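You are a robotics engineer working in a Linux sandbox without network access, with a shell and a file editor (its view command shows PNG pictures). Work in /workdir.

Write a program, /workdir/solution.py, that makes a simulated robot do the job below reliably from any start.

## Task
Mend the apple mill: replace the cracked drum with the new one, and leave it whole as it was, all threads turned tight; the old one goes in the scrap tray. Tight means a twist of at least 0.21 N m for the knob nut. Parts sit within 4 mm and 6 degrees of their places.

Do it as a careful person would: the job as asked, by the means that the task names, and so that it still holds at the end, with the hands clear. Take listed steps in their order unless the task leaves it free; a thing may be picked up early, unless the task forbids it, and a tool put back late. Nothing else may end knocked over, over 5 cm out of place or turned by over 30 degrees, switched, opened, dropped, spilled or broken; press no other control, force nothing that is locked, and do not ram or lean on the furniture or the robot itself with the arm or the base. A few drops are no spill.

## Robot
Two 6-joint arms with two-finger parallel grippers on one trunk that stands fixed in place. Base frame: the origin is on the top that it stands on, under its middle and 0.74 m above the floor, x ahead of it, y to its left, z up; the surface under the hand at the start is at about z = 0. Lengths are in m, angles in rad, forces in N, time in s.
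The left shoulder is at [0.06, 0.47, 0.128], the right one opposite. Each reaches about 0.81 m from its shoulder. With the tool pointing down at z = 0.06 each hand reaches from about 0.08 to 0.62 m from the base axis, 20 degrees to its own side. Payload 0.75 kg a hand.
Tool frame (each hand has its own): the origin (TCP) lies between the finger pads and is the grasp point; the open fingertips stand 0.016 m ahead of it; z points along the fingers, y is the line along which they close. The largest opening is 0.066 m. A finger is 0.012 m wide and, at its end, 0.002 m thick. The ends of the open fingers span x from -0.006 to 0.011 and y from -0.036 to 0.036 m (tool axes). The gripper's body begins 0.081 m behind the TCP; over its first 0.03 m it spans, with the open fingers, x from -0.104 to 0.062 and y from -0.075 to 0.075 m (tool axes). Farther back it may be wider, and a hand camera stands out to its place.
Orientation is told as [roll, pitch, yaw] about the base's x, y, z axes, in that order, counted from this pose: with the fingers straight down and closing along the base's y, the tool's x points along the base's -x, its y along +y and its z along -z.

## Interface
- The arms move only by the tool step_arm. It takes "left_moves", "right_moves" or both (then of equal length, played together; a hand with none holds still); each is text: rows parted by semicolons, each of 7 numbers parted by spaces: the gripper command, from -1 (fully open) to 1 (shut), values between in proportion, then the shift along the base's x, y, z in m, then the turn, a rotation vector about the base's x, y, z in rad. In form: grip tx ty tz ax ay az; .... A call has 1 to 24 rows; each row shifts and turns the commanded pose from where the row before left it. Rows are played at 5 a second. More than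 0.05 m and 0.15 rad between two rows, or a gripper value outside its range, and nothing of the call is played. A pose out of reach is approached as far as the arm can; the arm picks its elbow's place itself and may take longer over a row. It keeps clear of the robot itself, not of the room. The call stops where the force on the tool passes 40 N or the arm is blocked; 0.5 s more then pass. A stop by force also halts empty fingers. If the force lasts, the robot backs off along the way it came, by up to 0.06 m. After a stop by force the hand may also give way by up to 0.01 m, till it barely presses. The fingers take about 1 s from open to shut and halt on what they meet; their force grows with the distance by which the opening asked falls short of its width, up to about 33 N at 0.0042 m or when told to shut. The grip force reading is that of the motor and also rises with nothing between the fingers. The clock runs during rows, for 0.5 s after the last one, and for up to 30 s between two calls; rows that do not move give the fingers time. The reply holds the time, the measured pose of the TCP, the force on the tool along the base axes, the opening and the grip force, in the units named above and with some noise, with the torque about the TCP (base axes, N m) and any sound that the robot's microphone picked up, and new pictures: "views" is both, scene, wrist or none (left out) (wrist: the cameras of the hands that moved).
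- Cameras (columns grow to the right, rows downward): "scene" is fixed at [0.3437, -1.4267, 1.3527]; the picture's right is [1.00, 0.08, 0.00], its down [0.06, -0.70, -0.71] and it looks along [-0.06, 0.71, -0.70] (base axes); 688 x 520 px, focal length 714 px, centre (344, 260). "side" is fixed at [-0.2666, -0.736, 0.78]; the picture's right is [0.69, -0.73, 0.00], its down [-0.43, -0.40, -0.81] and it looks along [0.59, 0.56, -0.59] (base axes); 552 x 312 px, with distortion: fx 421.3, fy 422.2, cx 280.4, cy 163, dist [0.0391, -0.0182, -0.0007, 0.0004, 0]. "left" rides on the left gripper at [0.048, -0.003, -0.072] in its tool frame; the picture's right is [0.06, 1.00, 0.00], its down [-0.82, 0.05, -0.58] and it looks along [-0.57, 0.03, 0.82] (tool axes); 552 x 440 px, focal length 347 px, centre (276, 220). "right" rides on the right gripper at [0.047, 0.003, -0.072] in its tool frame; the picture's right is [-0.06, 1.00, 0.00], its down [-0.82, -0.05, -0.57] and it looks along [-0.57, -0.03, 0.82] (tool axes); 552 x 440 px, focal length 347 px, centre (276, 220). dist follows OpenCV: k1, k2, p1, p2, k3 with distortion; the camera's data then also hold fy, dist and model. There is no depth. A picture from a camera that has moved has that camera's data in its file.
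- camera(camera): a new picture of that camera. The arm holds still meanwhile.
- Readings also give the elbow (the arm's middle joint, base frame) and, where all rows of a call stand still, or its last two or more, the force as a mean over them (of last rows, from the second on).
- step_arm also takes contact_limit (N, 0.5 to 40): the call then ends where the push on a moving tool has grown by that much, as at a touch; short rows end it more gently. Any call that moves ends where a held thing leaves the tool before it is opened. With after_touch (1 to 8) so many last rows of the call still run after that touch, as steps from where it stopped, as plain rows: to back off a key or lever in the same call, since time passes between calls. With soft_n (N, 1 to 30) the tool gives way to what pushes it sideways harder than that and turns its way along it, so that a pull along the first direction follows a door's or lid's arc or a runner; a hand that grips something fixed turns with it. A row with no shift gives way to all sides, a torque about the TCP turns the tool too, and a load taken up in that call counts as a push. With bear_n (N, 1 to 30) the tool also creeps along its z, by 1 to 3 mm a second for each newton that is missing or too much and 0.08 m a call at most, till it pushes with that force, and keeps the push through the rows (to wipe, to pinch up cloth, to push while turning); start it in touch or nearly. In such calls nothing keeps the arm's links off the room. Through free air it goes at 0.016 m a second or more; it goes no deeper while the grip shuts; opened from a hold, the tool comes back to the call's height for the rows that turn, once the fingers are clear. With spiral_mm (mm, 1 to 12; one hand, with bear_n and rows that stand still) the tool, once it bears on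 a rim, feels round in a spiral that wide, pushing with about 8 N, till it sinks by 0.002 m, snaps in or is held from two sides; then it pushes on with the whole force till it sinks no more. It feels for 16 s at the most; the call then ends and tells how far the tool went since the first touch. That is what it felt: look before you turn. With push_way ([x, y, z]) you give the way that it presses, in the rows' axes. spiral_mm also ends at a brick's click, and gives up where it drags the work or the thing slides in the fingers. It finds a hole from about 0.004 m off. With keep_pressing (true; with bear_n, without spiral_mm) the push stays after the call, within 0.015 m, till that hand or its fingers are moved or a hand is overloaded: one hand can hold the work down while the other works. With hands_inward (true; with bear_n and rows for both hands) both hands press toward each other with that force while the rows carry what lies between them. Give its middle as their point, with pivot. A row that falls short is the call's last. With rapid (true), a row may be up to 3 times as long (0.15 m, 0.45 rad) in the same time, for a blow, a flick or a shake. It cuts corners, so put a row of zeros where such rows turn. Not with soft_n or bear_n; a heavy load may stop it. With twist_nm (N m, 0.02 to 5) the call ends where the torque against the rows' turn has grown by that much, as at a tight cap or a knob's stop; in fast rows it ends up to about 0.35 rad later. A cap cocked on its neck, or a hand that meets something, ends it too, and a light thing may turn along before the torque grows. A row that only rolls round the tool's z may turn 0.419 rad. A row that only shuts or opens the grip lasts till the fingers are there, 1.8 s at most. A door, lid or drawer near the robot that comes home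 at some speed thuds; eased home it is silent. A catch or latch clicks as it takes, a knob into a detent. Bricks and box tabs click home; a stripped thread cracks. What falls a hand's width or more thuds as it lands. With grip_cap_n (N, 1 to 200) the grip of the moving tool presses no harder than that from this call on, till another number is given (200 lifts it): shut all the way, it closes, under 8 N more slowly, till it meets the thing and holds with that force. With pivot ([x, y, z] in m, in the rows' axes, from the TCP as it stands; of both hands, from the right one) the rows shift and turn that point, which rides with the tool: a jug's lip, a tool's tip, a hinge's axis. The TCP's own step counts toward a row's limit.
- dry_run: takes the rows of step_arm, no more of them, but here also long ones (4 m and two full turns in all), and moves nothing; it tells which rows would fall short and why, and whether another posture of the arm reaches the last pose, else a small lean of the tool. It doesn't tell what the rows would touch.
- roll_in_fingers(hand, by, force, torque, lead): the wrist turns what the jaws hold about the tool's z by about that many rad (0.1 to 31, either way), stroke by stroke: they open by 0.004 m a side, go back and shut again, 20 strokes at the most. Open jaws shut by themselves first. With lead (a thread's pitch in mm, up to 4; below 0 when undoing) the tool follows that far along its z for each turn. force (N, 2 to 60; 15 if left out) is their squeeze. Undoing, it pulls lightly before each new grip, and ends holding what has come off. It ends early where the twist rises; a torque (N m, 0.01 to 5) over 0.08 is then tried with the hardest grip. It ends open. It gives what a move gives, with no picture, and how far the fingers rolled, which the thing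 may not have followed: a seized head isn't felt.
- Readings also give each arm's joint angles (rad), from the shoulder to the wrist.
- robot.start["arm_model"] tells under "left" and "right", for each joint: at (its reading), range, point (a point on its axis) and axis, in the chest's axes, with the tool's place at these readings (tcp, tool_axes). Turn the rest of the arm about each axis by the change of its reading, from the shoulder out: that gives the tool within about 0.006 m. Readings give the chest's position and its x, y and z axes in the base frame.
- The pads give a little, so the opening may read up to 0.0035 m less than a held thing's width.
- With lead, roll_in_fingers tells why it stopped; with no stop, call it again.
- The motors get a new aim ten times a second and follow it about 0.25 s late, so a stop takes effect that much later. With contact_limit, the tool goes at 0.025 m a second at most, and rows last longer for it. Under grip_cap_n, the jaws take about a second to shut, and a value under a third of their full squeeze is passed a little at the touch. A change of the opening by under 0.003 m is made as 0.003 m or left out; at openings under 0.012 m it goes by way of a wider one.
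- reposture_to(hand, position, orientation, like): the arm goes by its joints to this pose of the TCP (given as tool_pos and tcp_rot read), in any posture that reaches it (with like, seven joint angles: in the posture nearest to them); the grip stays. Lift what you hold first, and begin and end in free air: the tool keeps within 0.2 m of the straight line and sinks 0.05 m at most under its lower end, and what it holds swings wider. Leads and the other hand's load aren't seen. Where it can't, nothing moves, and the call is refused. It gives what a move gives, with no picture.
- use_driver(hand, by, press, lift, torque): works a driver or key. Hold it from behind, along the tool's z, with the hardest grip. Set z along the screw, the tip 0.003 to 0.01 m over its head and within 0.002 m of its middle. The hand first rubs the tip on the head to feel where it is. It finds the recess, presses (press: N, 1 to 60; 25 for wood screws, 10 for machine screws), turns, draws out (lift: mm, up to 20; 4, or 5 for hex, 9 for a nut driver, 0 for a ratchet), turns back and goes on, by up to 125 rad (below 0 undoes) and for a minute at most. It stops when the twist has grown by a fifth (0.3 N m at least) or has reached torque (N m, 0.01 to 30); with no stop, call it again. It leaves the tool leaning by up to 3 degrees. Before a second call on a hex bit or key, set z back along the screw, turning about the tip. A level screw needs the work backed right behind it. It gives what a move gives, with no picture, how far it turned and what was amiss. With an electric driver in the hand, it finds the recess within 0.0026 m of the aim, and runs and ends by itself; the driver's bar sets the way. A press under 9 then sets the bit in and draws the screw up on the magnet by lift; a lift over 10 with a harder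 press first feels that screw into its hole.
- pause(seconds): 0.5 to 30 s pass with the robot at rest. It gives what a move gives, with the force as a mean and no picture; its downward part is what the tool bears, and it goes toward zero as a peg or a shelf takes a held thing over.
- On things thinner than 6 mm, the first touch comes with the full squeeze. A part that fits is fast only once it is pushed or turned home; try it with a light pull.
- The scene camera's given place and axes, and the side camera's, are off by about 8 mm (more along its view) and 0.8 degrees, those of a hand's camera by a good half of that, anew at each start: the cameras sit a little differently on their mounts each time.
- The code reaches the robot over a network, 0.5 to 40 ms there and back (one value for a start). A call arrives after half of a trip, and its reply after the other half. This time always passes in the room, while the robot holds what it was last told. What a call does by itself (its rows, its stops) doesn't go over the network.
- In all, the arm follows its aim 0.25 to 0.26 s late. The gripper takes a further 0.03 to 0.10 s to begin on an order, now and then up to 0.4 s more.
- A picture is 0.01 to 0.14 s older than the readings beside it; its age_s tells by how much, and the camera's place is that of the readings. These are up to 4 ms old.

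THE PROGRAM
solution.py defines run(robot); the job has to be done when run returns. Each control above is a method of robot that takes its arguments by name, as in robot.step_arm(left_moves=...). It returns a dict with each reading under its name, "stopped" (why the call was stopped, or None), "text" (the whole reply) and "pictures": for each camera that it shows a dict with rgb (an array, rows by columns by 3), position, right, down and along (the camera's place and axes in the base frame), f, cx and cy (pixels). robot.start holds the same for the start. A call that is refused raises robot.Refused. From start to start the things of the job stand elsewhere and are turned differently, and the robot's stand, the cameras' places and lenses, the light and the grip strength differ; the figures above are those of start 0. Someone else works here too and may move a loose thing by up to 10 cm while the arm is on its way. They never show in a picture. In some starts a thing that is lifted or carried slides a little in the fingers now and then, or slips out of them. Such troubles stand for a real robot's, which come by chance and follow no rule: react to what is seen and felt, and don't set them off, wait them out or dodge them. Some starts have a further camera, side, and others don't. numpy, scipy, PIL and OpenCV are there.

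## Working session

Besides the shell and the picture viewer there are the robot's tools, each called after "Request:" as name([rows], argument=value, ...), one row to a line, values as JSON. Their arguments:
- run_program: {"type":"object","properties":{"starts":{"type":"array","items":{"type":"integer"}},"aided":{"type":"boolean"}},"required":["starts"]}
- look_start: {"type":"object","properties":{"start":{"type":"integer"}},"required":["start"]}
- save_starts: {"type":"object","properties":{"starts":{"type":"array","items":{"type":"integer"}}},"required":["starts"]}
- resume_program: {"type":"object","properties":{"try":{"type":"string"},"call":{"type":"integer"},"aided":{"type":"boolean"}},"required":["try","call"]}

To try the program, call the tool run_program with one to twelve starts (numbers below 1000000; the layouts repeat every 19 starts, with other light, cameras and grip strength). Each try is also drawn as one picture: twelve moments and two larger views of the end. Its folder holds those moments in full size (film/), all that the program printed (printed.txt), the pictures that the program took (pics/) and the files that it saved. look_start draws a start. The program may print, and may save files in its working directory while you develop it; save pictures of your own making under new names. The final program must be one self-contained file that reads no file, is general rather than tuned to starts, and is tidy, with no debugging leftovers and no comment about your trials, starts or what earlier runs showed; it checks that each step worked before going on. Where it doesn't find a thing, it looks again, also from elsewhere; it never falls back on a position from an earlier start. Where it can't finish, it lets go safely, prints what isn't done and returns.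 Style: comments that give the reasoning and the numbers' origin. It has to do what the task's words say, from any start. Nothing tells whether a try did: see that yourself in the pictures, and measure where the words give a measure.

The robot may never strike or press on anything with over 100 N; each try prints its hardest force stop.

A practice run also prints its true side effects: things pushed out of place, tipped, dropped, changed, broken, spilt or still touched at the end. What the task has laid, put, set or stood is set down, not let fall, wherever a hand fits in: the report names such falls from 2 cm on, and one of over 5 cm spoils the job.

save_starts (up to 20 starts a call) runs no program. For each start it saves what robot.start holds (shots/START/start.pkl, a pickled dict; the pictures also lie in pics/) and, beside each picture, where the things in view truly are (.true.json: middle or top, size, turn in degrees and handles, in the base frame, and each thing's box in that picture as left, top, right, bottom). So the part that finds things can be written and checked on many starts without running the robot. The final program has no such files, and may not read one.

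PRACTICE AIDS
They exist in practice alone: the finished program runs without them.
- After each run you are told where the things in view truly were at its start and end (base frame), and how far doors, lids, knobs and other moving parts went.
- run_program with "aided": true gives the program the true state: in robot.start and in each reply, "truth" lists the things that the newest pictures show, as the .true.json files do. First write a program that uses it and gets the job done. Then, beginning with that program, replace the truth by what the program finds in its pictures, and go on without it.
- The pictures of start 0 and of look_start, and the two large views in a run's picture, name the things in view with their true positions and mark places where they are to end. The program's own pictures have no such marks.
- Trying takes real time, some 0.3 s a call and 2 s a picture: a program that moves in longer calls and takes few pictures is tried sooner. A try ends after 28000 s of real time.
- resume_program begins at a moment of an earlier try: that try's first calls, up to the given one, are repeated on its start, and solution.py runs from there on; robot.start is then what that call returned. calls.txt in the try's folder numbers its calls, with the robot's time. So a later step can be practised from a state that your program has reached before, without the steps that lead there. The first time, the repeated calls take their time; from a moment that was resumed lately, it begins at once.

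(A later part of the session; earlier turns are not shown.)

```bash
cd /workdir && cat src/f_watch.py
```

```text
# ------------------------------------------------------------------ finding and following things

# How far a thing is usually off where it should be: in its seat, by the play there; on the
# table, by how it was let go; in the hand (tool axes), by what flat pads leave free.
SEATED = spread(0.5, 0.4)
LYING = spread((2.5, 2.5, 1), (0.4, 0.4, 3))
IN_HAND = spread((1, 0.5, 1), (1, 2, 0.7))
# A part that is truly there has an edge along about two thirds of its outline.  A fit that may
# roam finds chance edges along up to half of it, and so has to be better.
LEAST_MERIT, LEAST_ROAMING_MERIT = 0.42, 0.53


class Lost(Trouble):
    """A thing that is not where it was; it is marked to be searched for."""

    def __init__(self, thing):
        super().__init__(f"the {thing.name} is not where it was")
        thing.lost = True


class Watcher(Bench):
    """Keeps what is known of the things true to the pictures."""

    def sight_mill(self, arm, view, doubted=None):
        """Corrects what the arm believes of itself, and with it the view's camera."""
        firm = [self.frame] + [part for part in (*self.caps, self.hopper) if part is not doubted and self.is_home(part)]
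        seen = locate(view, joined(firm), SAME, 2 * view.doubt_at(SAME), self.bodies(firm))
        if seen.share < 0.5 or seen.count < 25:
            return False
        arm.learn(view, seen)
        view.doubt = carried(seen.cov, SAME, view.camera)
        return True

    def is_home(self, thing):
        """Is it in its seat in the mill, with some of the task's 4 mm and 6 degrees to spare?"""
        if thing.holder or not self.in_mill(thing):
            return False
        seat = thing.place.seat
        shift, twist = change_to(thing.pose, seat).reshape(2, 3)
        axis = seat[:3, :3] @ thing.kind.axis
        if not axis.any():
            return np.linalg.norm(shift) < 3.3 and np.linalg.norm(twist) < 4 * DEG
        return np.linalg.norm(shift) < 3.3 and thing.pose[:3, :3] @ thing.kind.axis @ axis > np.cos(4 * DEG)

    def expected(self, view, thing):
        """Where a thing should show in a view, how far it may be off in the usual way, and how
        much farther after a slide or a push."""
        if thing.holder:
            where = thing.holder.tool @ thing.gripped
            cov = carried(IN_HAND, thing.holder.tool, where)
            more = 15 * cov + spread(2, 1)
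        elif self.is_home(thing):
            # Only its slide along its axis and its roll are kept from the last look.
            seat = thing.place.seat
            axis = seat[:3, :3] @ thing.kind.axis
            where = nudged(seat, (change_to(thing.pose, seat).reshape(2, 3) @ np.outer(axis, axis)).ravel())
            cov, more = SEATED + view.doubt_at(where), spread(4, 3)
        else:
            # The table tells a thing's tilt better than a picture does, unless it lies on something else.
            where = thing.kind.levelled(thing.pose) if thing.kind.ways else flattened(thing.pose)
            tilt = 3 if where is thing.pose else 0.3
            cov, more = LYING + view.doubt_at(where), spread((10, 10, 3), (tilt, tilt, 10))
        axis = where[:3, :3] @ thing.kind.axis
        free = np.kron(np.diag([1.0, 4 * DEG]) ** 2, np.outer(axis, axis))
        return where, cov + free, more + 15 * free

    def follow(self, view, thing, doubting=False):
        """Fits a thing where it should be, and again with room for a slide or a push, which is
        believed only if it fits clearly better.  What is home in the mill stays there, and is
        doubted only on request.  Tells whether the thing was seen."""
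        (where, cov, more), shape, others = self.expected(view, thing), thing.kind.shape, self.bodies([thing])
        spins, home = [SAME] if thing.sure else thing.kind.spins, self.is_home(thing)
        telltale = None if thing.sure else thing.kind.telltale

        def worth(fit):
            return fit.merit + (0.5 * locate(view, telltale, fit.pose, fit.cov, [*others, (shape, fit.pose)]).merit if telltale else 0)

        seen = usual = max((locate(view, shape, where @ spin, cov, others) for spin in spins), key=worth)
        if doubting or not home:
            unusual = locate(view, shape, where if thing.sure else usual.pose, cov + more, others)
            if unusual.merit > max(usual.merit + (0.15 if home else 0.08), LEAST_ROAMING_MERIT):
                seen = unusual
        if seen.merit < LEAST_MERIT:
            return False
        found = min((seen.pose @ twin for twin in thing.kind.twins), key=lambda alike: apart(alike, where)[1])
        thing.pose = inv(thing.holder.tool) @ found if thing.holder else found
        if thing.holder and (seen is not usual or not thing.sure):
            thing.gripped = thing.pose
        thing.sure, thing.lost = True, False
        return True

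    def watch(self, arm, thing):
        """One look for all that a step depends on: the mill, what the hand holds, and the thing
        that it goes to.  What sits in the mill may be too hidden to be seen; a loose thing has to show."""
        view = arm.look()
        if self.in_mill(thing):
            self.sight_mill(arm, view)
        if arm.held and not self.follow(view, arm.held):
            arm.held.lost = True
        if thing not in (None, self.frame) and not self.follow(view, thing) and not (self.is_home(thing) or thing.faint):
            raise Lost(thing)
        return view

    def watch_table(self, arm, spot):
        """Sees that nothing has been moved to where the held part is to stand."""
        view, thing = self.watch(arm, None), arm.held
        reach = np.linalg.norm((apply(spot, thing.kind.shape.corners) - spot[:3, 3])[:, :2], axis=1).max() + 20
        cells = np.mgrid[-reach:reach:3, -reach:reach:3, 0:1].T[0]
        points = (cells + spot[:3, 3] * (1, 1, 0)).reshape(-1, 3)
        pixels = view.project(points)[0]
        strange = (sample(view.looks[OTHER], pixels[None])[0] < 128) & view.shows(pixels) & np.isinf(view.cast(pixels, self.bodies())[0])
        strange = strange.reshape(cells.shape[:2]) & (np.linalg.norm(cells, axis=2) < reach)
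        # A known thing may show a few mm beside its place; the smallest part leaves 15 cells after that is pared off.
        if cv2.erode(np.uint8(strange), None).sum() > 10:
            self.shunned = np.vstack([self.shunned, points[strange.ravel()]])
            raise Stopped(f"something lies where the {thing.name} was to stand")

    def vantages(self, thing, guess, nearest):
        """Poses from which a hand has a good view of a thing at a guessed pose, each from
        another side.  A hand that holds something looks past it."""
        shape, points = thing.kind.shape, self.obstacles([arm.held for arm in self.arms])
        # What has to show is its skin, and its outermost corners whichever way round it lies.
        corners = np.vstack([apply(spin, shape.corners) for spin in thing.kind.spins])
        outermost = corners[(corners @ np.mgrid[-1:2, -1:2, -1:2].reshape(3, -1)).argmax(0)]
        marks = apply(guess, np.vstack([shape.skin[0][::len(shape.skin[0]) // 30], outermost]))
        target, options = (marks.min(0) + marks.max(0)) / 2, []
        for arm, heading, slant in itertools.product(self.arms, range(0, 360, 30), (10, 30, 45)):
            for aside, farther in itertools.product((-24, 24) if arm.held else (0,), (0, 50, 110)):
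                tool = looking(target, nearest + farther, heading, slant, aside)
                if np.isfinite(arm.effort(tool)) and self.clearance(points, arm, tool, arm.opening, arm.held) > 25:
                    camera = tool @ arm.mount
                    eye, (right, down, along) = camera[:3, 3], apply(inv(camera), marks).T
                    # The picture's borders, and the open fingers in its lower corners.
                    cut = (abs(right) > np.where(down > -0.2 * along, 0.27, 0.75) * along) | (down < -0.6 * along)
                    hidden = np.any([cut] + [other.cast(apply(inv(where), eye), (marks - eye) @ where[:3, :3])[0] < 0.98
                                             for other, where in self.bodies([thing, arm.held])], 0)
                    # A view from straight above tells little of a thing's height.
                    cost = arm.effort(tool) + 20 * hidden.mean() + farther / 50 + (slant < 20) + apart(tool, arm.tool)[0] / 300
                    options.append((cost, arm, heading, tool))
                    if not cut.any():
                        break
        used = []
        for _, arm, heading, tool in sorted(options, key=lambda option: option[0]):
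            if all(abs(wrapped(heading - other, 360)) > 50 for other in used) and self.route(arm, tool):
                used.append(heading)
                yield arm, tool

    def sees(self, arm, thing):
        """A look with no trust in where a thing was put."""
        view = arm.look()
        if self.in_mill(thing):
            self.sight_mill(arm, view, thing)
        if not self.follow(view, thing, doubting=True):
            return False
        thing.place = thing.place_at(thing.pose)
        return True

    def inspect(self, thing):
        """A close look, which also tells which way round a thing lies."""
        for arm, tool in itertools.islice(self.vantages(thing, thing.pose, 110 + 1.4 * thing.kind.shape.radius), 2):
            self.travel(arm, tool)
            if self.sees(arm, thing):
                return
        raise Lost(thing)

    @staticmethod
    def best_fit(shape, guesses, views, others):
        """Of some rough poses, the one that comes to fit the views best; None if none fits them."""
        best, most = None, LEAST_MERIT
        for where in guesses:
            # A guess is good to a few cells of the chart that it was taken from.
            cov, seen = spread([max(shape.radius / 12, 5)] * 2 + [3], (3, 3, 7)), []
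            # Each view starts from what the one before it found, so they have to agree.
            for view in sorted(views, key=lambda view: -len(Outline(view, shape, where, others).points))[:3]:
                seen.append(locate(view, shape, where, cov + view.doubt_at(where), others))
                if seen[-1].merit > LEAST_MERIT:
                    where, cov = seen[-1].pose, seen[-1].cov + view.doubt_at(where) + SEATED
            merit = np.average([fit.merit for fit in seen], weights=[fit.count / max(fit.share, 0.01) + 1 for fit in seen])
            if merit > most:
                best, most = where, merit
        return best

    def find(self, thing, views, middle, radius, guesses=()):
        """Looks for a thing on the table within `radius` of `middle`, and at some further poses."""
        shape, others = thing.kind.shape, self.bodies([thing])
        on_table = likely_poses(views, shape, thing.kind.rests, middle, radius, others, 6)
        found = self.best_fit(shape, [*on_table, *guesses], views, others)
        if found is None:
            return False
        if thing.pose is not None:
            found = min((found @ alike for alike in thing.kind.alikes), key=lambda where: apart(where, thing.pose)[1])
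        thing.pose = found if thing.kind.ways else flattened(found)
        thing.place, thing.sure, thing.lost = thing.place_at(found), False, False
        return True

    def search(self, thing):
        """Looks for a thing that was moved or has fallen: round its last place first, from side
        after side, and then all over the table."""
        last, views = thing.pose, []
        # What fell may have stayed on anything below where it was.
        height = apply(last, thing.kind.shape.corners)[:, 2].min()
        below = [shifted(last, -fall * Z) for fall in np.arange(0, max(height - 5, 1), 10)]
        middle = last[:3, 3] * (1, 1, 0)
        for arm, tool in self.vantages(thing, below[len(below) // 2], 280 + thing.kind.shape.radius):
            self.travel(arm, tool)
            views.append(arm.look())
            if len(views) > 1 and self.find(thing, views, middle, 170, below):
                return
        views += [view for arm in self.arms for turn_by in (0, 50) for view in self.sweep(arm, turn_by)]
        if not self.find(thing, views, apply(self.trunk.pose, 300 * X), 500):
            raise Trouble(f"the {thing.name} is nowhere to be seen")

    def make_sure(self, thing):
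        """Learns where a thing is: by a close look, and if that misses it by a search."""
        if not thing.lost:
            with suppress(Lost):
                return self.inspect(thing)
        last = thing.pose
        if thing.place and not self.in_mill(thing):
            # It has most likely gone along with what it sits in.
            self.make_sure(thing.place.host)
        self.search(thing)
        self.inspect(thing)
        thing.faint = apart(thing.pose, last)[0] < 8

    def near_hands(self):
        """The low loose things that a push of 10 cm could have brought into a hand's way."""
        return [thing for thing in (*self.parts, self.new_drum, self.block, self.stand)
                if not (thing.holder or thing.place or thing.pose is None)
                and any(np.linalg.norm((thing.pose - arm.tool)[:2, 3]) < 170 + thing.kind.shape.radius for arm in self.arms)]

    # -- the first look round

    def find_mill(self):
        """Puts the robot roughly into the mill's frame, by the fixed cameras; if they fail, again
        with the arms out of their way, and last by the hands' own."""
        mill, robot = joined([self.frame, *self.parts]), [(ROBOT, SAME)]
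        pictures = {name: picture for name, picture in self.robot.start["pictures"].items() if name in ("scene", "side")}
        for attempt in range(3):
            views = [View(picture, View(picture).table_tint()) for picture in pictures.values()]
            if attempt == 2:
                views = [view for arm in self.arms for view in self.sweep(arm, 0)]
            guesses = likely_poses(views, mill, [SAME], (300, 0), 450, robot, 6)
            found = self.best_fit(mill, [guess @ side for guess in guesses for side in turns(Z, 90)], views, robot)
            if found is not None:
                self.trunk.pose = inv(flattened(found))
                return
            for arm in self.arms:
                arm.slide(self.aside(arm), 25)
            pictures = {name: self.robot.camera(camera=name)["pictures"][name] for name in pictures}
        raise Trouble("the mill is nowhere to be seen")

    def glance(self, arm, target, distance, heading, slant):
        """A view from high up, with the heading counted in the robot's frame."""
        self.travel(arm, arm.within_reach(looking(target, distance, heading + yaw_of(self.trunk.pose) / DEG, slant)))
        view = arm.look()
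        arm.tint = arm.tint + 0.3 * view.table_tint(self.trunk.pose)
        return view

    def calibrate(self, arm):
        """Views of the mill from several sides, till three in a row agree."""
        arm.begin(self.trunk.pose)
        views, agreed = [], 0
        for heading, slant in ((90, 25), (45, 30), (130, 30), (70, 12), (110, 35), (20, 25), (150, 15), (90, 35)):
            views.append(self.glance(arm, 70 * Z, 390, -arm.side * heading, slant))
            if not arm.mount_mark:
                arm.seat_camera()
                arm.place_camera(views[-1])
            agreed = agreed + 1 if self.sight_mill(arm, views[-1]) else 0
            if agreed == 3:
                return views
            if not agreed:
                arm.begin(self.trunk.pose)
        raise Trouble(f"the {arm.name} hand's camera does not make out the mill")

    def sweep(self, arm, turn_by):
        """Views that together cover an arm's half of the table."""
        return [self.glance(arm, apply(self.trunk.pose, (x, arm.side * y, 0)), 470, arm.side * (heading + turn_by), slant)
                for x, y, heading, slant in ((470, 260, 0, 30), (300, 260, 0, 15), (110, 200, -150, 25))]

    def survey(self):
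        self.find_mill()
        for arm in self.arms:
            arm.begin(self.trunk.pose)
            arm.anchor()
        for _ in range(2):
            views = {arm: self.calibrate(arm) + self.sweep(arm, 0) for arm in self.arms}
            # But for its wheel, which an arm may have hidden so far, the mill is the same from both ends.
            if any(locate(view, WHEEL, *self.expected(view, self.wheel)[:2], self.bodies([self.wheel])).merit > LEAST_MERIT
                   for view in sum(views.values(), [])):
                break
            self.trunk.pose = turned(Z, 180) @ self.trunk.pose
        else:
            raise Trouble("the mill's handwheel is nowhere to be seen")
        # By now both shoulders are known to a few mm, and the trunk stands between them.
        left, right = (apply(arm.base, arm.shoulder) for arm in self.arms)
        facing = turned(Z, np.arctan2(right[0] - left[0], left[1] - right[1]) / DEG)
        self.trunk.pose = pose((left + right) / 2 * (1, 1, 0)) @ facing @ pose(-self.arms[0].shoulder * X)
        for turn_by in (50, None):
            for arm in self.arms:
                for view in views[arm]:
                    arm.place_camera(view)
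            for thing in self.loose:
                if thing.pose is None:
                    self.find(thing, sum(views.values(), []), apply(self.trunk.pose, 300 * X), 500)
            if turn_by is None or all(thing.pose is not None for thing in self.loose):
                break
            for arm in self.arms:
                views[arm] += self.sweep(arm, turn_by)
        for thing in (self.tray, self.new_drum):
            if thing.pose is None:
                raise Trouble(f"the {thing.name} is nowhere to be seen")
```

```bash
cd /workdir && cat src/b_see.py
```

```text
# ------------------------------------------------------------------ seeing

OTHER, GREEN, RED, WOOD, OCHRE, STEEL, BLACK, RUST, BROWN, PAPER = range(10)

# What each stuff looks like: the ranges of log(red / green), log(blue / green) and
# log brightness that hold nearly all its pixels, once the table's colour is TABLE.
# OTHER is whatever lies behind the parts, which is mostly the table.
TABLE = np.array([0.07, -0.20, 5.25])
LOOKS = [
    (OTHER, (-0.05, 0.16), (-0.36, 0.05), (4.3, 9.0)),
    (GREEN, (-2.00, -0.05), (-0.70, 0.05), (0.0, 9.0)),
    (RED, (0.50, 3.00), (-0.50, 0.15), (0.0, 9.0)),
    (WOOD, (0.18, 0.52), (-0.85, -0.36), (3.3, 9.0)),
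    (OCHRE, (0.17, 0.75), (-1.50, -0.48), (3.0, 9.0)),
    (OCHRE, (0.00, 0.20), (-0.90, -0.36), (5.2, 9.0)),    # where it glares
    (STEEL, (-0.08, 0.28), (-0.48, 0.12), (3.6, 9.0)),
    (BLACK, (-0.15, 0.22), (-0.32, 0.25), (0.0, 4.3)),
    (RUST, (0.05, 0.90), (-0.60, 0.00), (0.0, 4.9)),
    (BROWN, (0.13, 0.30), (-0.38, -0.10), (2.5, 4.8)),
    (PAPER, (-0.05, 0.08), (-0.14, 0.10), (4.9, 9.0)),
]
LOOK_SOFTNESS = np.array([0.05, 0.06, 0.2], np.float32)
DEEP_SHADOW = 3.3   # below this brightness a pixel's colour is mostly grain


def likenesses(colour):
    """For each stuff, how much each pixel looks like it: 0 to 255."""
    looks = np.zeros((PAPER + 1, *colour.shape[:2]), np.float32)
    for stuff, *ranges in LOOKS:
        low, high = np.float32(ranges).T
        outside = np.maximum(np.maximum(low - colour, colour - high), 0) / LOOK_SOFTNESS
        looks[stuff] = np.maximum(looks[stuff], np.exp(-0.5 * (outside ** 2).sum(2)))
    dark = colour[..., 2] < DEEP_SHADOW
    looks[OTHER] = np.maximum(looks[OTHER], 0.3)
    looks[GREEN] = np.maximum(looks[GREEN], 0.8 * dark)
    looks[:PAPER] = np.maximum(looks[:PAPER], 0.5 * dark)
    # Walls are as pale as the leaflet, but have no print on them.
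    printed = np.float32(cv2.blur(colour[..., 2], (7, 7)) - colour[..., 2] > 0.05)
    printed *= cv2.morphologyEx(looks[PAPER], cv2.MORPH_CLOSE, np.ones((11, 11), np.uint8))
    looks[PAPER] = np.minimum(cv2.dilate(looks[PAPER], None, iterations=3), cv2.GaussianBlur(printed, (0, 0), 10) / 0.03)
    return np.uint8(255 * looks)


class View:
    """A picture, free of distortion, with the pose its camera is believed to have."""

    def __init__(self, picture, tint=(0, 0, 0)):
        rgb = np.asarray(picture["rgb"], np.uint8)
        self.f, self.centre = picture["f"], np.array([picture["cx"], picture["cy"]]) - 0.5
        if picture.get("dist") is not None:
            def lens(fy):
                return np.array([[self.f, 0, self.centre[0]], [0, fy, self.centre[1]], [0, 0, 1]])
            rgb = cv2.undistort(rgb, lens(picture.get("fy", self.f)), np.array(picture["dist"]), None, lens(self.f))
        self.rgb = rgb
        self.size = np.array(rgb.shape[1::-1])
        axes = np.array([picture["right"], picture["down"], picture["along"]]).T
        self.camera = pose(np.array(picture["position"]) * 1000, Rotation.from_matrix(axes).as_matrix())
        # How far a fixed camera's given place is off, as the task tells it.
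        self.doubt, self.joints = spread(10, 0.8), None
        # The square root evens out the grain between dark and bright areas.
        self.tone = cv2.GaussianBlur(np.sqrt(rgb.astype(np.float32) + 12), (0, 0), 0.7)
        red, green, blue = cv2.split(np.log(cv2.GaussianBlur(rgb.astype(np.float32), (0, 0), 0.9) + 12))
        colour = cv2.merge([red - green, blue - green, (red + green + blue) / 3]) - np.float32(tint)
        self.colour, self.looks = np.float16(colour), likenesses(colour)
        self.blind = np.zeros(rgb.shape[:2], bool)

    def table_tint(self, base=SAME):
        """What is left of the camera's colour cast, by the pale pixels on the table before the robot."""
        pixels = self.project(apply(base, np.mgrid[0:400:10, -400:400:10, 0:1].reshape(3, -1).T))[0]
        column, row = pixels[self.shows(pixels)].astype(int).T
        colour = np.float32(self.colour[row, column])
        pale = (abs(colour - TABLE) < (0.15, 0.2, 0.85)).all(1)
        return np.median(colour[pale], 0) - TABLE if pale.sum() > 30 else np.zeros(3)

    def doubt_at(self, where):
        """The doubt about a thing's pose that comes from the doubt about the camera's."""
        to_thing = lever(where[:3, 3] - self.camera[:3, 3])
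        return to_thing @ self.doubt @ to_thing.T

    def project(self, points):
        local = apply(inv(self.camera), points)
        return self.f * local[..., :2] / np.maximum(local[..., 2:], 1) + self.centre, local[..., 2]

    def rays(self, pixels):
        flat = (np.asarray(pixels, float) - self.centre) / self.f
        return np.concatenate([flat, np.ones(flat.shape[:-1] + (1,))], -1) @ self.camera[:3, :3].T

    def shows(self, pixels, margin=4):
        inside = ((pixels > margin) & (pixels < self.size - 1 - margin)).all(-1)
        column, row = np.moveaxis(np.clip(np.round(pixels), 0, self.size - 1).astype(int), -1, 0)
        return inside & ~self.blind[row, column]

    @cached_property
    def edge_distance(self):
        """For eight headings, each pixel's distance from the nearest edge that runs so, in eighths of a pixel."""
        dx, dy = (cv2.Sobel(self.tone, cv2.CV_32F, *order) for order in ((1, 0), (0, 1)))
        edge = cv2.Canny(np.int16(dx * 100), np.int16(dy * 100), 120, 220, L2gradient=True) > 0
        angle = np.arctan2(2 * (dx * dy).sum(2), (dx ** 2 - dy ** 2).sum(2)) / 2
        clear = [~edge | self.blind | (abs(wrapped(angle - k * np.pi / 8, np.pi)) > 0.35) for k in range(8)]
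        return np.uint8([np.minimum(8 * cv2.distanceTransform(np.uint8(mask), cv2.DIST_L2, 3), 255) for mask in clear])

    def parts(self, pixels, side, stuff):
        """How well the colours either side of the pixels fit two stuffs, in that order."""
        def like(at, kind):
            column, row = np.moveaxis(np.clip(at + 0.5, 0, self.size - 1).astype(int), -1, 0)
            return self.looks[kind, row, column] / np.float32(255)
        first, second = stuff[..., 0], stuff[..., 1]
        reverse = like(pixels - side, second) * like(pixels + side, first) * (first != second)
        return like(pixels - side, first) * like(pixels + side, second) * (1 - 0.6 * reverse)

    def cast(self, pixels, bodies):
        rays = self.rays(pixels)
        depth, stuff = np.full(len(rays), np.inf), np.full(len(rays), OTHER)
        for shape, where in bodies:
            d, s = shape.cast(apply(inv(where), self.camera[:3, 3]), rays @ where[:3, :3])
            stuff, depth = np.where(d < depth, s, stuff), np.minimum(d, depth)
        return depth, stuff


class Outline:
    """Points on those edges of a part that a view should show."""

    def __init__(self, view, shape, where, others=(), gap=5.0):
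        eye = apply(inv(where), view.camera[:3, 3])
        facing = (shape.planes[:, :3] @ eye > shape.planes[:, 3])[shape.edge_faces]
        ends, depth = view.project(apply(where, shape.edges))
        wanted = np.where(shape.of_hole, shape.sharp, (facing[:, 0] != facing[:, 1]) | (facing[:, 0] & shape.sharp))
        wanted &= depth.min(1) > 8
        length = np.minimum(np.linalg.norm(ends[:, 1] - ends[:, 0], axis=1), 900) * wanted
        marks = np.arange(gap / 2, length.sum(), gap)
        edge = np.searchsorted(np.cumsum(length), marks)
        part = 1 - (np.cumsum(length)[edge] - marks) / length[edge]
        points = shape.edges[edge, 0] + part[:, None] * (shape.edges[edge, 1] - shape.edges[edge, 0])
        pixels, depth = view.project(apply(where, points))
        normals = unit(ends[edge, 1] - ends[edge, 0])[:, ::-1] * (1, -1)
        keep = view.shows(pixels)
        edge, part, points, pixels, depth, normals = (a[keep] for a in (edge, part, points, pixels, depth, normals))
        # A ray to either side tells whether the edge is hidden, whether the surface
        # really breaks there, and which two stuffs meet.
        beside = np.vstack([pixels - 0.8 * normals, pixels + 0.8 * normals])
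        met, stuff = (a.reshape(2, -1) for a in view.cast(beside, [(shape, where), *others]))
        behind = (1 - depth / met) * view.f
        keep = (behind.max(0) > -4) & (behind.min(0) < 4) & (behind.min(0) > -20)
        keep &= (np.abs(behind.sum(0)) > 0.3) & shape.creases | (stuff[0] != stuff[1])
        self.edge, self.part, self.points, self.normals = edge[keep], part[keep], points[keep], normals[keep]
        self.pixels, self.stuff = pixels[keep], stuff[:, keep].T
        self.step = (behind.max(0) > 8)[keep]

    def motion(self, view, where):
        """Where the points show, and how they move there as the pose is nudged."""
        world = apply(where, self.points)
        pixels, depth = view.project(world)
        flat = (pixels - view.centre) / view.f
        axes = view.camera[:3, :3].T
        by_shift = (axes[:2] - flat[:, :, None] * axes[2]) * (view.f / np.maximum(depth, 1))[:, None, None]
        return pixels, np.concatenate([by_shift, np.cross((world - where[:3, 3])[:, None], by_shift)], 2)


def sample(image, pixels):
    pixels = pixels.astype(np.float32)
    return cv2.remap(image, pixels[..., 0], pixels[..., 1], cv2.INTER_LINEAR, borderMode=cv2.BORDER_REPLICATE)


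def edges_across(view, outline, reach):
    """The picture's edges across each outline point: their offsets (px) and weights."""
    offsets = np.arange(-reach - 1, reach + 1.1, 0.5)
    line = outline.pixels[:, None] + offsets[:, None] * outline.normals[:, None]
    along = (outline.normals[:, ::-1] * (1, -1))[:, None]
    tone = sum(sample(view.tone, line + k * along) for k in (-1.5, 0, 1.5)) / 3
    slope = np.linalg.norm(tone[:, 2:] - tone[:, :-2], axis=2)
    before, here, after = slope[:, :-2], slope[:, 1:-1], slope[:, 2:]
    peak = (here > before) & (here >= after) & view.shows(line[:, 2:-2], 1)
    offset = offsets[2:-2] + 0.25 * (after - before) / np.maximum(2 * here - before - after, 1e-6)
    fits = view.parts(line[:, 2:-2], 2.5 * outline.normals[:, None], outline.stuff[:, None])
    weight = peak * here ** 2 / (here ** 2 + 0.4 ** 2) * (0.08 + 0.92 * np.sqrt(fits))
    best = np.argsort(-weight, axis=1)[:, :4]
    return np.take_along_axis(offset, best, 1), np.take_along_axis(weight, best, 1)


@dataclass
class Sighting:
    """A part's pose as fitted to one view."""
    pose: np.ndarray
    cov: np.ndarray        # what is left of the doubt about it
    weight: np.ndarray     # what the picture alone knows (inverse covariance) ...
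    pull: np.ndarray       # ... and its gradient at that pose
    share: float           # of the outline that has a fitting edge
    count: float           # of such points

    @property
    def merit(self):
        """The share, marked down where only a few points stand behind it."""
        return self.share * self.count / (self.count + 10)

    def alone(self):
        """The covariance and the pose that the picture would give by itself."""
        cov = np.linalg.inv(self.weight + np.linalg.inv(spread(30, 10)))
        return cov, nudged(self.pose, cov @ self.pull)


def rough_poses(view, shape, where, cov, others, number):
    """The best few of many poses drawn from the doubt about a part."""
    outline = Outline(view, shape, where, others, gap=4)
    if len(outline.points) < 12:
        return [where]
    pixels, motion = outline.motion(view, where)
    some = np.linspace(0, len(pixels) - 1, min(len(pixels), 220)).astype(int)
    pixels, motion, normals, stuff = pixels[some], motion[some], outline.normals[some], outline.stuff[some]
    doubt = np.sqrt(np.einsum("nij,jk,nik->n", motion, cov, motion).mean())
    if doubt < 2.5:
        return [where]
    heading = np.round(np.arctan2(normals[:, 1], normals[:, 0]) * 8 / np.pi).astype(int) % 8
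    root, rng = np.linalg.cholesky(cov + 1e-12 * np.eye(6)), np.random.default_rng(0)

    def score(draws, blur):
        at = pixels + (draws @ root.T @ motion.reshape(-1, 6).T).reshape(len(draws), -1, 2)
        u, v = np.moveaxis(np.clip(np.round(at), 0, view.size - 1).astype(int), -1, 0)
        near = np.exp(-0.5 * (view.edge_distance[heading, v, u] / np.float32(8 * blur)) ** 2)
        fits = view.parts(at, (blur + 1.5) * normals, stuff)
        return ((near + 0.25) * (fits + 0.1)).mean(1) - 0.004 * (draws ** 2).sum(1)

    blur = float(np.clip(doubt / 6, 2, 5))
    draws = rng.normal(size=(int(np.clip(12 * doubt ** 2, 300, 4000)), 6))
    order, starts = np.argsort(-score(draws, blur)), []
    moves = (motion[::8].reshape(-1, 6) @ root)
    for draw in draws[order[:300]]:
        if len(starts) < 2 * number and all(np.sqrt(np.mean((moves @ (draw - s)) ** 2) * 2) > 2 * blur for s in starts):
            starts.append(draw)
    # Each is then improved by smaller draws that move the outline by some pixels.
    gram = moves.T @ moves * 2 / len(moves)
    found = []
    for draw in starts:
        for step in (blur, blur / 1.5, 1.5):
            local = np.linalg.cholesky(np.linalg.inv(gram / step ** 2 * 2 + 2 * np.eye(6)))
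            tries = np.vstack([draw, draw + rng.normal(size=(120, 6)) @ local.T])
            scores = score(tries, max(step, 1.5))
            draw = tries[np.argsort(-scores)[:4]].mean(0)
        found.append((scores.max(), draw))
    found.sort(key=lambda item: -item[0])
    return [nudged(where, root @ draw) for value, draw in found[:number] if value > found[0][0] - 0.12]


def refine(view, shape, where, prior, cov, others):
    """Pulls a part's outline onto the nearest fitting edges."""
    trust = np.linalg.inv(cov)
    seen = Sighting(where, cov, np.zeros((6, 6)), np.zeros(6), 0.0, 0.0)
    for reach in (7, 4, 3):
        outline = Outline(view, shape, where, others, gap=4)
        if len(outline.points) < 8:
            return seen
        across = np.einsum("ni,nij->nj", outline.normals, outline.motion(view, where)[1])
        offset, weight = edges_across(view, outline, reach)
        change, home = np.zeros(6), change_to(prior, where)
        for blur in np.geomspace(reach / 2.2, 0.7, 7):
            near = weight * np.exp(-0.5 * ((offset - (across @ change)[:, None]) / blur) ** 2)
            match = near.sum(1) / (near.sum(1) + 0.1)
            goal = (near * offset).sum(1) / (near.sum(1) + 1e-9)
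            # Neighbouring points err alike, so each counts as a quarter.
            rows = across.T * match / (2 * blur) ** 2
            change = np.linalg.solve(rows @ across + trust, rows @ goal + trust @ home)
        where = nudged(where, change)
    plain = np.where(outline.stuff[:, 0] != outline.stuff[:, 1], 1, np.where(outline.step, 0.5, 0.25))
    count = (np.minimum(near.max(1) * 1.5, 1) * plain).sum()
    return Sighting(where, np.linalg.inv(rows @ across + trust), rows @ across, rows @ (goal - across @ change),
                    count / plain.sum(), count)


def locate(view, shape, where, cov, others=(), tries=3):
    """Finds a part in a view, given about where it is and how sure that is."""
    cov = cov + spread(0.02, 0.01)
    trust = np.linalg.inv(cov)

    def merit(seen):
        off = change_to(seen.pose, where)
        return seen.merit - 0.004 * off @ trust @ off

    return max((refine(view, shape, start, where, cov, others)
                for start in rough_poses(view, shape, where, cov, others, tries)), key=merit)


def unexplained(view, bodies):
    """Is one for pixels that are neither hidden nor taken up by known things of their colour."""
    drawn = np.zeros(view.looks.shape, np.uint8)
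    for shape, where in bodies:
        for solid in shape.solids:
            pixels, depth = view.project(apply(where, solid.corners))
            if depth.min() > 20:
                cv2.fillConvexPoly(drawn[solid.stuff], cv2.convexHull(np.int32(pixels)), 1)
    drawn = np.array([cv2.dilate(layer, np.ones((9, 9), np.uint8)) for layer in drawn])
    return np.float32(~view.blind & ((drawn * view.looks).max(0) < 64))


def likely_poses(views, shape, rests, middle, radius, bodies, number):
    """Where on the table, within `radius` of `middle`, a part may lie in one of its `rests`:
    there its surface has its colours in all views, and the table just round it has not."""
    cell = float(np.clip(shape.radius / 20, 3, 10))
    size, border = int(2 * radius / cell), int((2 * shape.radius + 20) / cell)
    steps = (np.arange(size + 2 * border) - border) * cell - radius
    grid = np.dstack(np.meshgrid(middle[0] + steps, middle[1] + steps, indexing="ij"))
    masks = [unexplained(view, bodies) for view in views]

    @cache
    def layer(stuff, height):
        total, weight = 0, 0.1
        for view, mask in zip(views, masks):
            pixels, depth = view.project(np.dstack([grid, np.full(grid.shape[:2], height)]))
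            # A near view tells more than a far one.
            share = sample(mask, pixels) * view.shows(pixels) * (depth > 60) * view.f / np.maximum(depth, 60)
            total, weight = total + share * (sample(view.looks[stuff], pixels) / np.float32(127.5) - 1), weight + share
        return np.float32(total / weight)

    points, stuff = shape.skin
    rng, found = np.random.default_rng(0), []
    on_it = rng.choice(len(points), 160)
    weights = np.float32([1 / 160] * 160 + [-0.6 / 80] * 80)
    for rest in rests:
        body = apply(rest, points)
        footprint = cv2.convexHull(np.float32(body[:, :2]))
        beside = rng.choice(body, 3000) + unit(rng.normal(size=(3000, 3)) * (1, 1, 0)) * 5 * cell
        beside = [p for p in beside if cv2.pointPolygonTest(footprint, p[:2], True) < -2 * cell]
        spots = np.vstack([body[on_it], rng.choice(beside, 80)])
        levels = np.round(spots[:, 2] / (3 * cell)) * 3 * cell
        layers = list(map(layer, np.r_[stuff[on_it], [np.bincount(stuff).argmax()] * 80], levels))
        for yaw in range(0, 360, 10):
            shifts = np.round(apply(turned(Z, yaw), spots)[:, :2] / cell).astype(int) + border
            score = sum(w * plane[i:i + size, j:j + size] for w, plane, (i, j) in zip(weights, layers, shifts))
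            for i, j in np.argwhere((score == cv2.dilate(score, np.ones((9, 9), np.uint8))) & (score > max(score.max() - 0.3, 0.1))):
                found.append((score[i, j], pose((*grid[i + border, j + border], 0)) @ turned(Z, yaw) @ rest))
    best = []
    for score, where in sorted(found, key=lambda item: -item[0]):
        if len(best) < number and all(np.greater(apart(where, other), (6 * cell, 35)).any() for other in best):
            best.append(where)
    return best
```

```bash
cd /workdir && cat src/c_parts.py; cat mv.py lib.py
```

```text
# ------------------------------------------------------------------ the things
# All poses are in the mill's frame: its origin is on the table under the hopper's
# middle, z is up, and the handwheel is on the -y side.  The sizes were measured by
# fitting these shapes to close pictures; they are good to about 0.3 mm.

AXLE_Z = 90.0
STUDS = (np.array([36.0, 58.0, 0.0]), np.array([-36.0, -58.0, 0.0]))
STUD_TOP = 140.2


def frame_shape():
    solids = [box(74.7, 74.6, (0, 7.3), GREEN)]
    for y in ((-63.8, -52.1), (52.1, 63.8)):
        solids.append(box(52.85, y, (7.3, AXLE_Z), GREEN, [box(6.5, y, (84, AXLE_Z))]))
    for x in ((-52.85, -49.5), (49.5, 52.85)):
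        solids.append(box(x, 52.1, (50.8, 77.4), GREEN))
    for x, y in itertools.product((-65.1, 65.1), (-64.1, 64.1)):
        solids.append(rod(Z, (7.3, 9), 3.4, STEEL, at=(x, y, 0), facets=12))
    # Each side wall has a long stud and, opposite it, a short peg.
    for stud in STUDS:
        for at, top, radius in ((stud, STUD_TOP, 4), (stud * (-1, 1, 1), 101.6, 2.6)):
            solids.append(rod(Z, (AXLE_Z, top - 1.2), radius, STEEL, at=at, facets=16))
            solids.append(rod(Z, (top - 1.2, top), (radius, radius - 1), STEEL, at=at, facets=16))
    return Shape(*solids)


def drum_shape(body, metal, tooth_top):
    """About the middle of its body; the square end is at -y.  Every other row of teeth
    is set off along the axle, so the teeth tell how the square is turned."""
    teeth = [box(1.2, (y - 3, y + 3), (21.8, tooth_top), metal).moved(turned(Y, row * 45))
             for row in range(8) for y in np.arange(-2.5, 3) * 15 + (-3.5 if row % 2 else 2.5)]
    return Shape(rod(Y, 48.4, 22.3, body, facets=32), rod(Y, (-79.4, 68.5), 5.9, metal),
                 box(3.95, (-102.8, -79.4), 3.95, metal), *teeth)


def hopper_shape():
    """About the middle of its underside."""
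    inside = Solid(slab((-26, 26), (-40, 40), 7.7), slab((-66, 66), (-40, 40), 55.6))
    holes = [box(26, 40, (0, 7.7))] + [rod(Z, (0, 7.7), 4.7, at=stud, facets=16) for stud in STUDS]
    return Shape(box(51.8, 67.9, (0, 7.7), WOOD, holes),
                 Solid(slab((-31.3, 31.3), (-45.7, 45.7), 7.7), slab((-71.4, 71.4), (-45.7, 45.7), 55.6), WOOD, [inside]))


def wheel_shape():
    """About the middle of its hub; the crank handle hangs below it."""
    spoke = box((10.9, 41), 2.55, 3.75, RED)
    return Shape(rod(Y, 5.75, 49.9, RED, [rod(Y, 5.75, 40.4, facets=32)], facets=48),
                 box(10.9, 9.8, 10.9, RED, [box(4.45, 9.8, 4.45)]),
                 *(spoke.moved(turned(Y, angle)) for angle in range(0, 360, 90)),
                 rod(Y, (-27.6, -2.55), (8, 5.2), WOOD, at=(0, 0, -27.8), facets=16),
                 rod(Y, (-35.8, -27.6), (6.45, 8), WOOD, at=(0, 0, -27.8), facets=16))


def nut_shape():
    """About its foot.  The head's eight lobes are made of two solids with four each."""
    rim = np.array([apply(turned(Z, lobe + side), (14.4 if side else 16.5) * X)
                    for lobe in range(0, 360, 90) for side in (-22.5, 0, 22.5)])
    half = Solid(rim + 60.3 * Z, rim + 79.8 * Z, BLACK)
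    return Shape(rod(Z, (1, 60.3), 8.05, STEEL), half, half.moved(turned(Z, 45)), creases=False)


def stand_shape():
    rails = [box(69.7, y, (4, 36), BROWN, [box(x, y, (29, 36)) for x in ((-46.6, -33.4), (33.4, 46.6))])
             for y in ((-64.3, -54.5), (54.5, 64.3))]
    return Shape(box(75, 69, (0, 4), BROWN), *rails)


FRAME = frame_shape()
HOPPER = hopper_shape()
WHEEL = wheel_shape()
CAP = Shape(box(51.5, 6.85, (0, 28), OCHRE,
                [box(6.8, 6.85, (0, 6.6))] + [rod(Z, (0, 28), 4.75, at=(x, 0, 0), facets=16) for x in (-36, 36)]))
RING = Shape(rod(Y, 5.85, 12, OCHRE, [rod(Y, 5.85, 6.7)]))
NUT = nut_shape()
OLD_DRUM, NEW_DRUM = drum_shape(BROWN, RUST, 22.6), drum_shape(WOOD, STEEL, 25)
STAND = stand_shape()
# The tray's edges are rounded, so only its silhouette is sharp.
TRAY = Shape(Solid(slab((-47, 47), (-112, 112), 0), slab((-50, 50), (-115, 115), 25), RED, [box(45, 110, (4, 25))]),
             creases=False)
BLOCK = Shape(box(50, 37, (0, 18), BROWN, [box(34, (-33.9, -21.2), (4, 18)), box(7, (7.3, 32.2), (14.6, 18))]))
LEAFLET = Shape(Solid(slab((-210, 210), (-95, -92), 0), slab((-210, 210), (51, 54), 263), PAPER))
# What the robot has on the table, in its own frame: a mast that leans back, and each
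# arm's foot with a case behind it.
ROBOT = Shape(rod(Z, (0, 45), 44, STEEL), rod(Z, (45, 100), 34, BLACK),
              rod(Z, (0, 560), 25, BLACK).moved(pose(70 * Z) @ turned(Y, -16)),
              *(solid for y in (-470, 470) for solid in (rod(Z, (0, 20), 105, BLACK, at=(60, y, 0), facets=8),
                                                         rod(Z, (20, 110), 60, BLACK, at=(60, y, 0), facets=8),
                                                         box((-130, -20), (y - 55, y + 55), (0, 70), BLACK))))


def fingers(opening, back=-24.0):
    """The two fingers in the tool's frame, from their tips to `back`."""
    share = (15.8 - back) / 39.2
    x = (-1.4 - 13.7 * share, 8.6 + 7.8 * share)
    sides = ((opening / 2 + 0.15, opening / 2 + 1.65), (opening / 2 + 0.15 + 3.7 * share, opening / 2 + 1.65 + 17.1 * share))
    return Shape(*(Solid(slab((-1.4, 8.6), np.multiply(sides[0], s), 15.8), slab(x, np.multiply(sides[1], s), back), BLACK)
                   for s in (-1, 1)), creases=False)


@cache
def hand_solids(opening):
    """The whole hand: the fingers, the body as the task gives it, and the two cameras' cases."""
    return (*fingers(opening, -81).solids, box((-104, 62), 75, (-111, -81)), box((-125, 62), 75, (-200, -111)),
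            box((32, 64), 20, (-95, -62)))


# ------------------------------------------------------------------ how they are handled

DOWN = np.diag([-1.0, 1.0, -1.0])   # the tool's axes with the fingers straight down


def above(place, heading=0):
    """The tool pointing down; at heading 0 it closes along y, with its camera on the -x side."""
    return pose(place) @ turned(Z, heading) @ pose(rotation=DOWN)


def turns(axis, step, end=360, start=0):
    return [turned(axis, angle) for angle in np.arange(start, end, step)]


@dataclass(eq=False)
class Grasp:
    tool: np.ndarray    # its pose in the part's frame
    width: float        # what the opening reads with the part between the fingers
    opening: float      # of the fingers as they come and go
    cost: float = 0.0   # if it is only a second choice


def grasps(tools, leans, pinch, *details):
    """Ways to put the tool's point `pinch` where one of `tools` is, with the camera on either
    side, leaning about the line along which the fingers close."""
    return [Grasp(tool @ side @ turned(Y, lean) @ pose(np.negative(pinch)), *details)
            for tool in tools for side in turns(Z, 180) for lean in leans]


@dataclass(eq=False)
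class Kind:
    shape: Shape
    downs: tuple = (-Z,)        # what may point down on the table: first as wanted, then each a quarter turn farther off
    spins: tuple = (SAME,)      # turns that leave it so alike that only a close look tells
    twins: tuple = (SAME,)      # turns that change nothing
    alikes: tuple = (SAME,)     # turns that no look tells, though it is to go back the way it was
    ways: tuple = ()            # to grasp it
    axis: tuple = (0, 0, 0)     # along which it may slide and about which it may roll
    telltale: Shape = None      # the small piece that tells its ends apart, where that matters

    @cached_property
    def grasps(self):
        """Those of its ways in which the open hand keeps off the part itself."""
        return [grasp for grasp in self.ways
                if min(solid.outside(apply(inv(grasp.tool), self.shape.skin[0])).min() for solid in hand_solids(grasp.opening)) > 1]

    @cached_property
    def rests(self):
        upright = [pose(rotation=turn(swing(unit(down), -Z) if unit(down)[2] < 0.99 else np.pi * Y)) for down in self.downs]
        return [shifted(t, -apply(t, self.shape.corners)[:, 2].min() * Z) for t in upright]

    def tilt(self, where, down):
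        """The turn that makes `down` point down; a roll about the axis does not count."""
        down = unit(down)
        if any(self.axis):
            across = np.eye(3) - np.outer(self.axis, self.axis)
            down = down - across @ down + np.linalg.norm(across @ down) * unit(across @ -where[2, :3])
        return swing(where[:3, :3] @ down, -Z)

    def levelled(self, where):
        """A pose without the errors that measuring gives a lying part: a tilt of up to 8 degrees on the
        table and of 4 on something else, and some mm of height."""
        tilt = min((self.tilt(where, down) for down in self.downs), key=np.linalg.norm)
        level = pivoted(where, apply(where, self.shape.middle), tilt)
        height = apply(level, self.shape.corners)[:, 2].min()
        if np.linalg.norm(tilt) > (8 if height < 3.5 else 4) * DEG:
            return where
        return shifted(level, -height * Z) if height < 3.5 else level


# Grasps that lean by 45 degrees or more are for a part that has fallen over: it is taken
# leaning one way and set down leaning the other, which gives it a quarter turn.  The other
# grasps of a fallen part serve to get it out of a narrow place first.
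# The pads' middle lies 2.5 mm off the TCP, and the fingertips 16 mm ahead of it.
PADS, TIPS = (2.5, 0, 0), (3.3, 0, 12)
LEANS = (0, -15, 15, -30, 30)

# The nut is held on two lobes a side, with the fingertips 4 mm below its head: lower, they
# would brush the hopper.  Fallen, it lies on head and foot, and is taken by the sleeve.
NUT_GRIP = 72.0
NUT_KIND = Kind(NUT, downs=(-Z, np.array([0.917, 0.38, -0.12]), Z), twins=turns(Z, 45), spins=turns(Z, 11.25, 45), axis=Z,
                ways=grasps([above(NUT_GRIP * Z, heading) for heading in np.arange(22.5, 180, 45)], [0], (0, 0, 0), 30.5, 46)
                + grasps([above(38 * Z, heading) for heading in np.arange(0, 180, 22.5)], (-60, 60, -90, 90, -120, 120), (3.3, 0, 10), 15.5, 32)
                + grasps([above(48 * Z, heading) for heading in np.arange(0, 180, 22.5)], (-60, 60, -90, 90, -120, 120), (3.3, 0, 13), 15.5, 26, 5))
# The hopper is too wide for the fingers, so it is taken by one of its two upright walls.
# Fallen, it lies on the rims of plate and funnel, or upside down; its plate then gives a hold.
HOPPER_KIND = Kind(HOPPER, downs=(-Z, 2.84 * X - Z, -2.84 * X - Z, 2.16 * Y + Z, Z - 2.16 * Y, Z), alikes=turns(Z, 180),
                   ways=grasps([above((0, y, 48)) for y in (-42.85, 42.85)], (*LEANS, -45, 45, -60, 60), PADS, 5.3, 26)
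                   + grasps([side @ pose((x, 57, 3.85)) @ turned(X, 90) for side in turns(Z, 180) for x in (-15, 15)],
                            (0, -45, 45), TIPS, 7.5, 24, 5)
                   + grasps([pose((x, y, 6)) for x in (-10, 10) for y in (-53.95, 53.95)], (0, -55, 55), TIPS, 27.7, 42, 5))
# The wheel is taken by its rim, with its middle so far off the tool's axis that the camera
# sees both ends of the rim.  Fallen, it lies on hub or handle, and a finger goes between two spokes.
WHEEL_KIND = Kind(WHEEL, downs=(-Z, X - Z, -X - Z, X + Z, Z - X, Y, np.array([0, -0.92, 0.39])), spins=turns(Y, 15), axis=Y,
                  ways=grasps([roll @ above((0, 0, 0)) for roll in turns(Y, 15)], [0], (-12.4, 0, 46.3), 11.5, 36)
                  + grasps([roll @ above((45.2, 0, 0), 90) for roll in turns(Y, 90, start=45)], (-50, 50, -90, 90, -130, 130), TIPS, 9.5, 24))
# The ring is taken by the fingertips, leaning so that the camera looks into its bore; in a narrow place, by its faces.
RING_KIND = Kind(RING, downs=(-Z, Y), twins=[flip @ roll for flip in turns(Z, 180) for roll in turns(Y, 15)], axis=Y,
                 ways=grasps([roll @ above((0, 0, 0), 90) for roll in turns(Y, 15)], (-20, -30, -55, -72, -90), (-1, 0, 11), 22.7, 38)
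                 + grasps([roll @ above((0, 0, 0)) for roll in turns(Y, 15)], [0], (3.3, 0, 7.5), 11.5, 24, 10))
# A cap is taken at its stud, where the drum leaves room for a finger to go deep.
# One that lies on its side can only be stood on its end, and from there be laid upright.
CAP_KIND = Kind(CAP, downs=(-Z, -X, X, Y, -Y, Z), alikes=turns(Z, 180),
                ways=grasps([above((32, 0, 14))], range(-90, 91, 15), TIPS, 13.7, 27)
                + grasps([above((-32, 0, 14)), pose((32, 0, 14)), pose((-32, 0, 14))], range(-90, 91, 15), TIPS, 13.7, 27, 10)
                + grasps([side @ pose((x, -1.5, 14)) @ turned(X, -90) for side in turns(Z, 180) for x in (-32, 0, 32)],
                         range(-45, 46, 15), TIPS, 27.7, 44))
# With its teeth a drum is a prism of sixteen faces, and lies still only on one of them.
DRUM_FACES = turns(Y, 22.5, start=11.25)
OLD_DRUM_KIND = Kind(OLD_DRUM, twins=turns(Y, 90), spins=[flip @ roll for flip in turns(Z, 180) for roll in turns(Y, 15, 90)], axis=Y,
                     ways=grasps([roll @ above((0, -4, 0), 90) for roll in DRUM_FACES], LEANS, (2.5, 0, 9), 46, 60)
                     + grasps([roll @ above((0, y, 0), 90) for roll in DRUM_FACES for y in (-34, 26)], LEANS, TIPS, 46, 56, 10))
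NEW_DRUM_KIND = replace(OLD_DRUM_KIND, shape=NEW_DRUM, telltale=Shape(rod(Y, (-79.4, -68.5), 5.9, STEEL), NEW_DRUM.solids[2]))
# mv.py COLS SCALE RUNPREFIX start:n ...   -> v/a.png   (n = call number, or a part of the file name)
import sys
from lib import *
from mont import mont
ims=[]
for a in sys.argv[4:]:
    s,ns=a.split(':')
    for n in ns.split(','):
        v=loadview(f'{sys.argv[3]}_start{s}',n); ims.append(label(overlay(v,v.d.get('marks',[]),float(sys.argv[2])),s+'/'+v.name))
mont(ims,'v/a.png',int(sys.argv[1]))
import glob,os
_d=os.path.dirname(os.path.abspath(__file__))
for _f in sorted(glob.glob(_d+'/src/*.py')): exec(compile(open(_f).read(),_f,'exec'))
np.set_printoptions(precision=2,suppress=True,linewidth=200)
import json,pickle,time
from PIL import Image
def loadpic(path):
    c=json.load(open(path+'.json')); c['rgb']=np.array(Image.open(path+'.png').convert('RGB')); return c
def overlay(view,outs,scale=2,crop=None,gamma=0.7):
    im=(255*(view.rgb/255.)**gamma).astype(np.uint8); im=cv2.resize(im,None,fx=scale,fy=scale,interpolation=cv2.INTER_CUBIC)
    cols=[(0,255,255),(255,0,255),(0,255,0),(60,60,255),(255,255,255)]
    for k,o in enumerate(outs):
        px=o if isinstance(o,np.ndarray) else o.pixels
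        for p in px:
            q=(p+.5)*scale-.5; cv2.circle(im,(int(q[0]*8),int(q[1]*8)),8,cols[k%5],-1,cv2.LINE_AA,3)
    if crop: im=im[int(crop[1]*scale):int(crop[3]*scale),int(crop[0]*scale):int(crop[2]*scale)]
    return im

def loadview(run,n,tint=None):
    f=sorted(glob.glob(f'{_d}/runs/{run}/view_{int(n):04d}_*.pkl') or glob.glob(f'{_d}/runs/{run}*/view_{int(n):04d}_*.pkl'))[0]; d=pickle.load(open(f,'rb'))
    rgb=cv2.imdecode(d['png'],1); C=d['camera']
    v=View(dict(rgb=rgb,f=d['f'],cx=d['centre'][0]+.5,cy=d['centre'][1]+.5,position=C[:3,3]/1000,right=C[:3,0],down=C[:3,1],along=C[:3,2]),np.r_[d.get('tint',(0,0)),0][:3] if tint is None else tint); v.camera=C
    v.blind=np.unpackbits(d['blind'])[:v.blind.size].reshape(v.blind.shape)>0; v.d=d; v.name=f.split('/')[-1][5:-4]
    return v
def d6(c): return np.r_[c[:3], c[3:] / DEG]
def label(im,t):
    im=np.ascontiguousarray(im); cv2.putText(im,t,(4,14),0,.5,(0,255,255),1); return im
```

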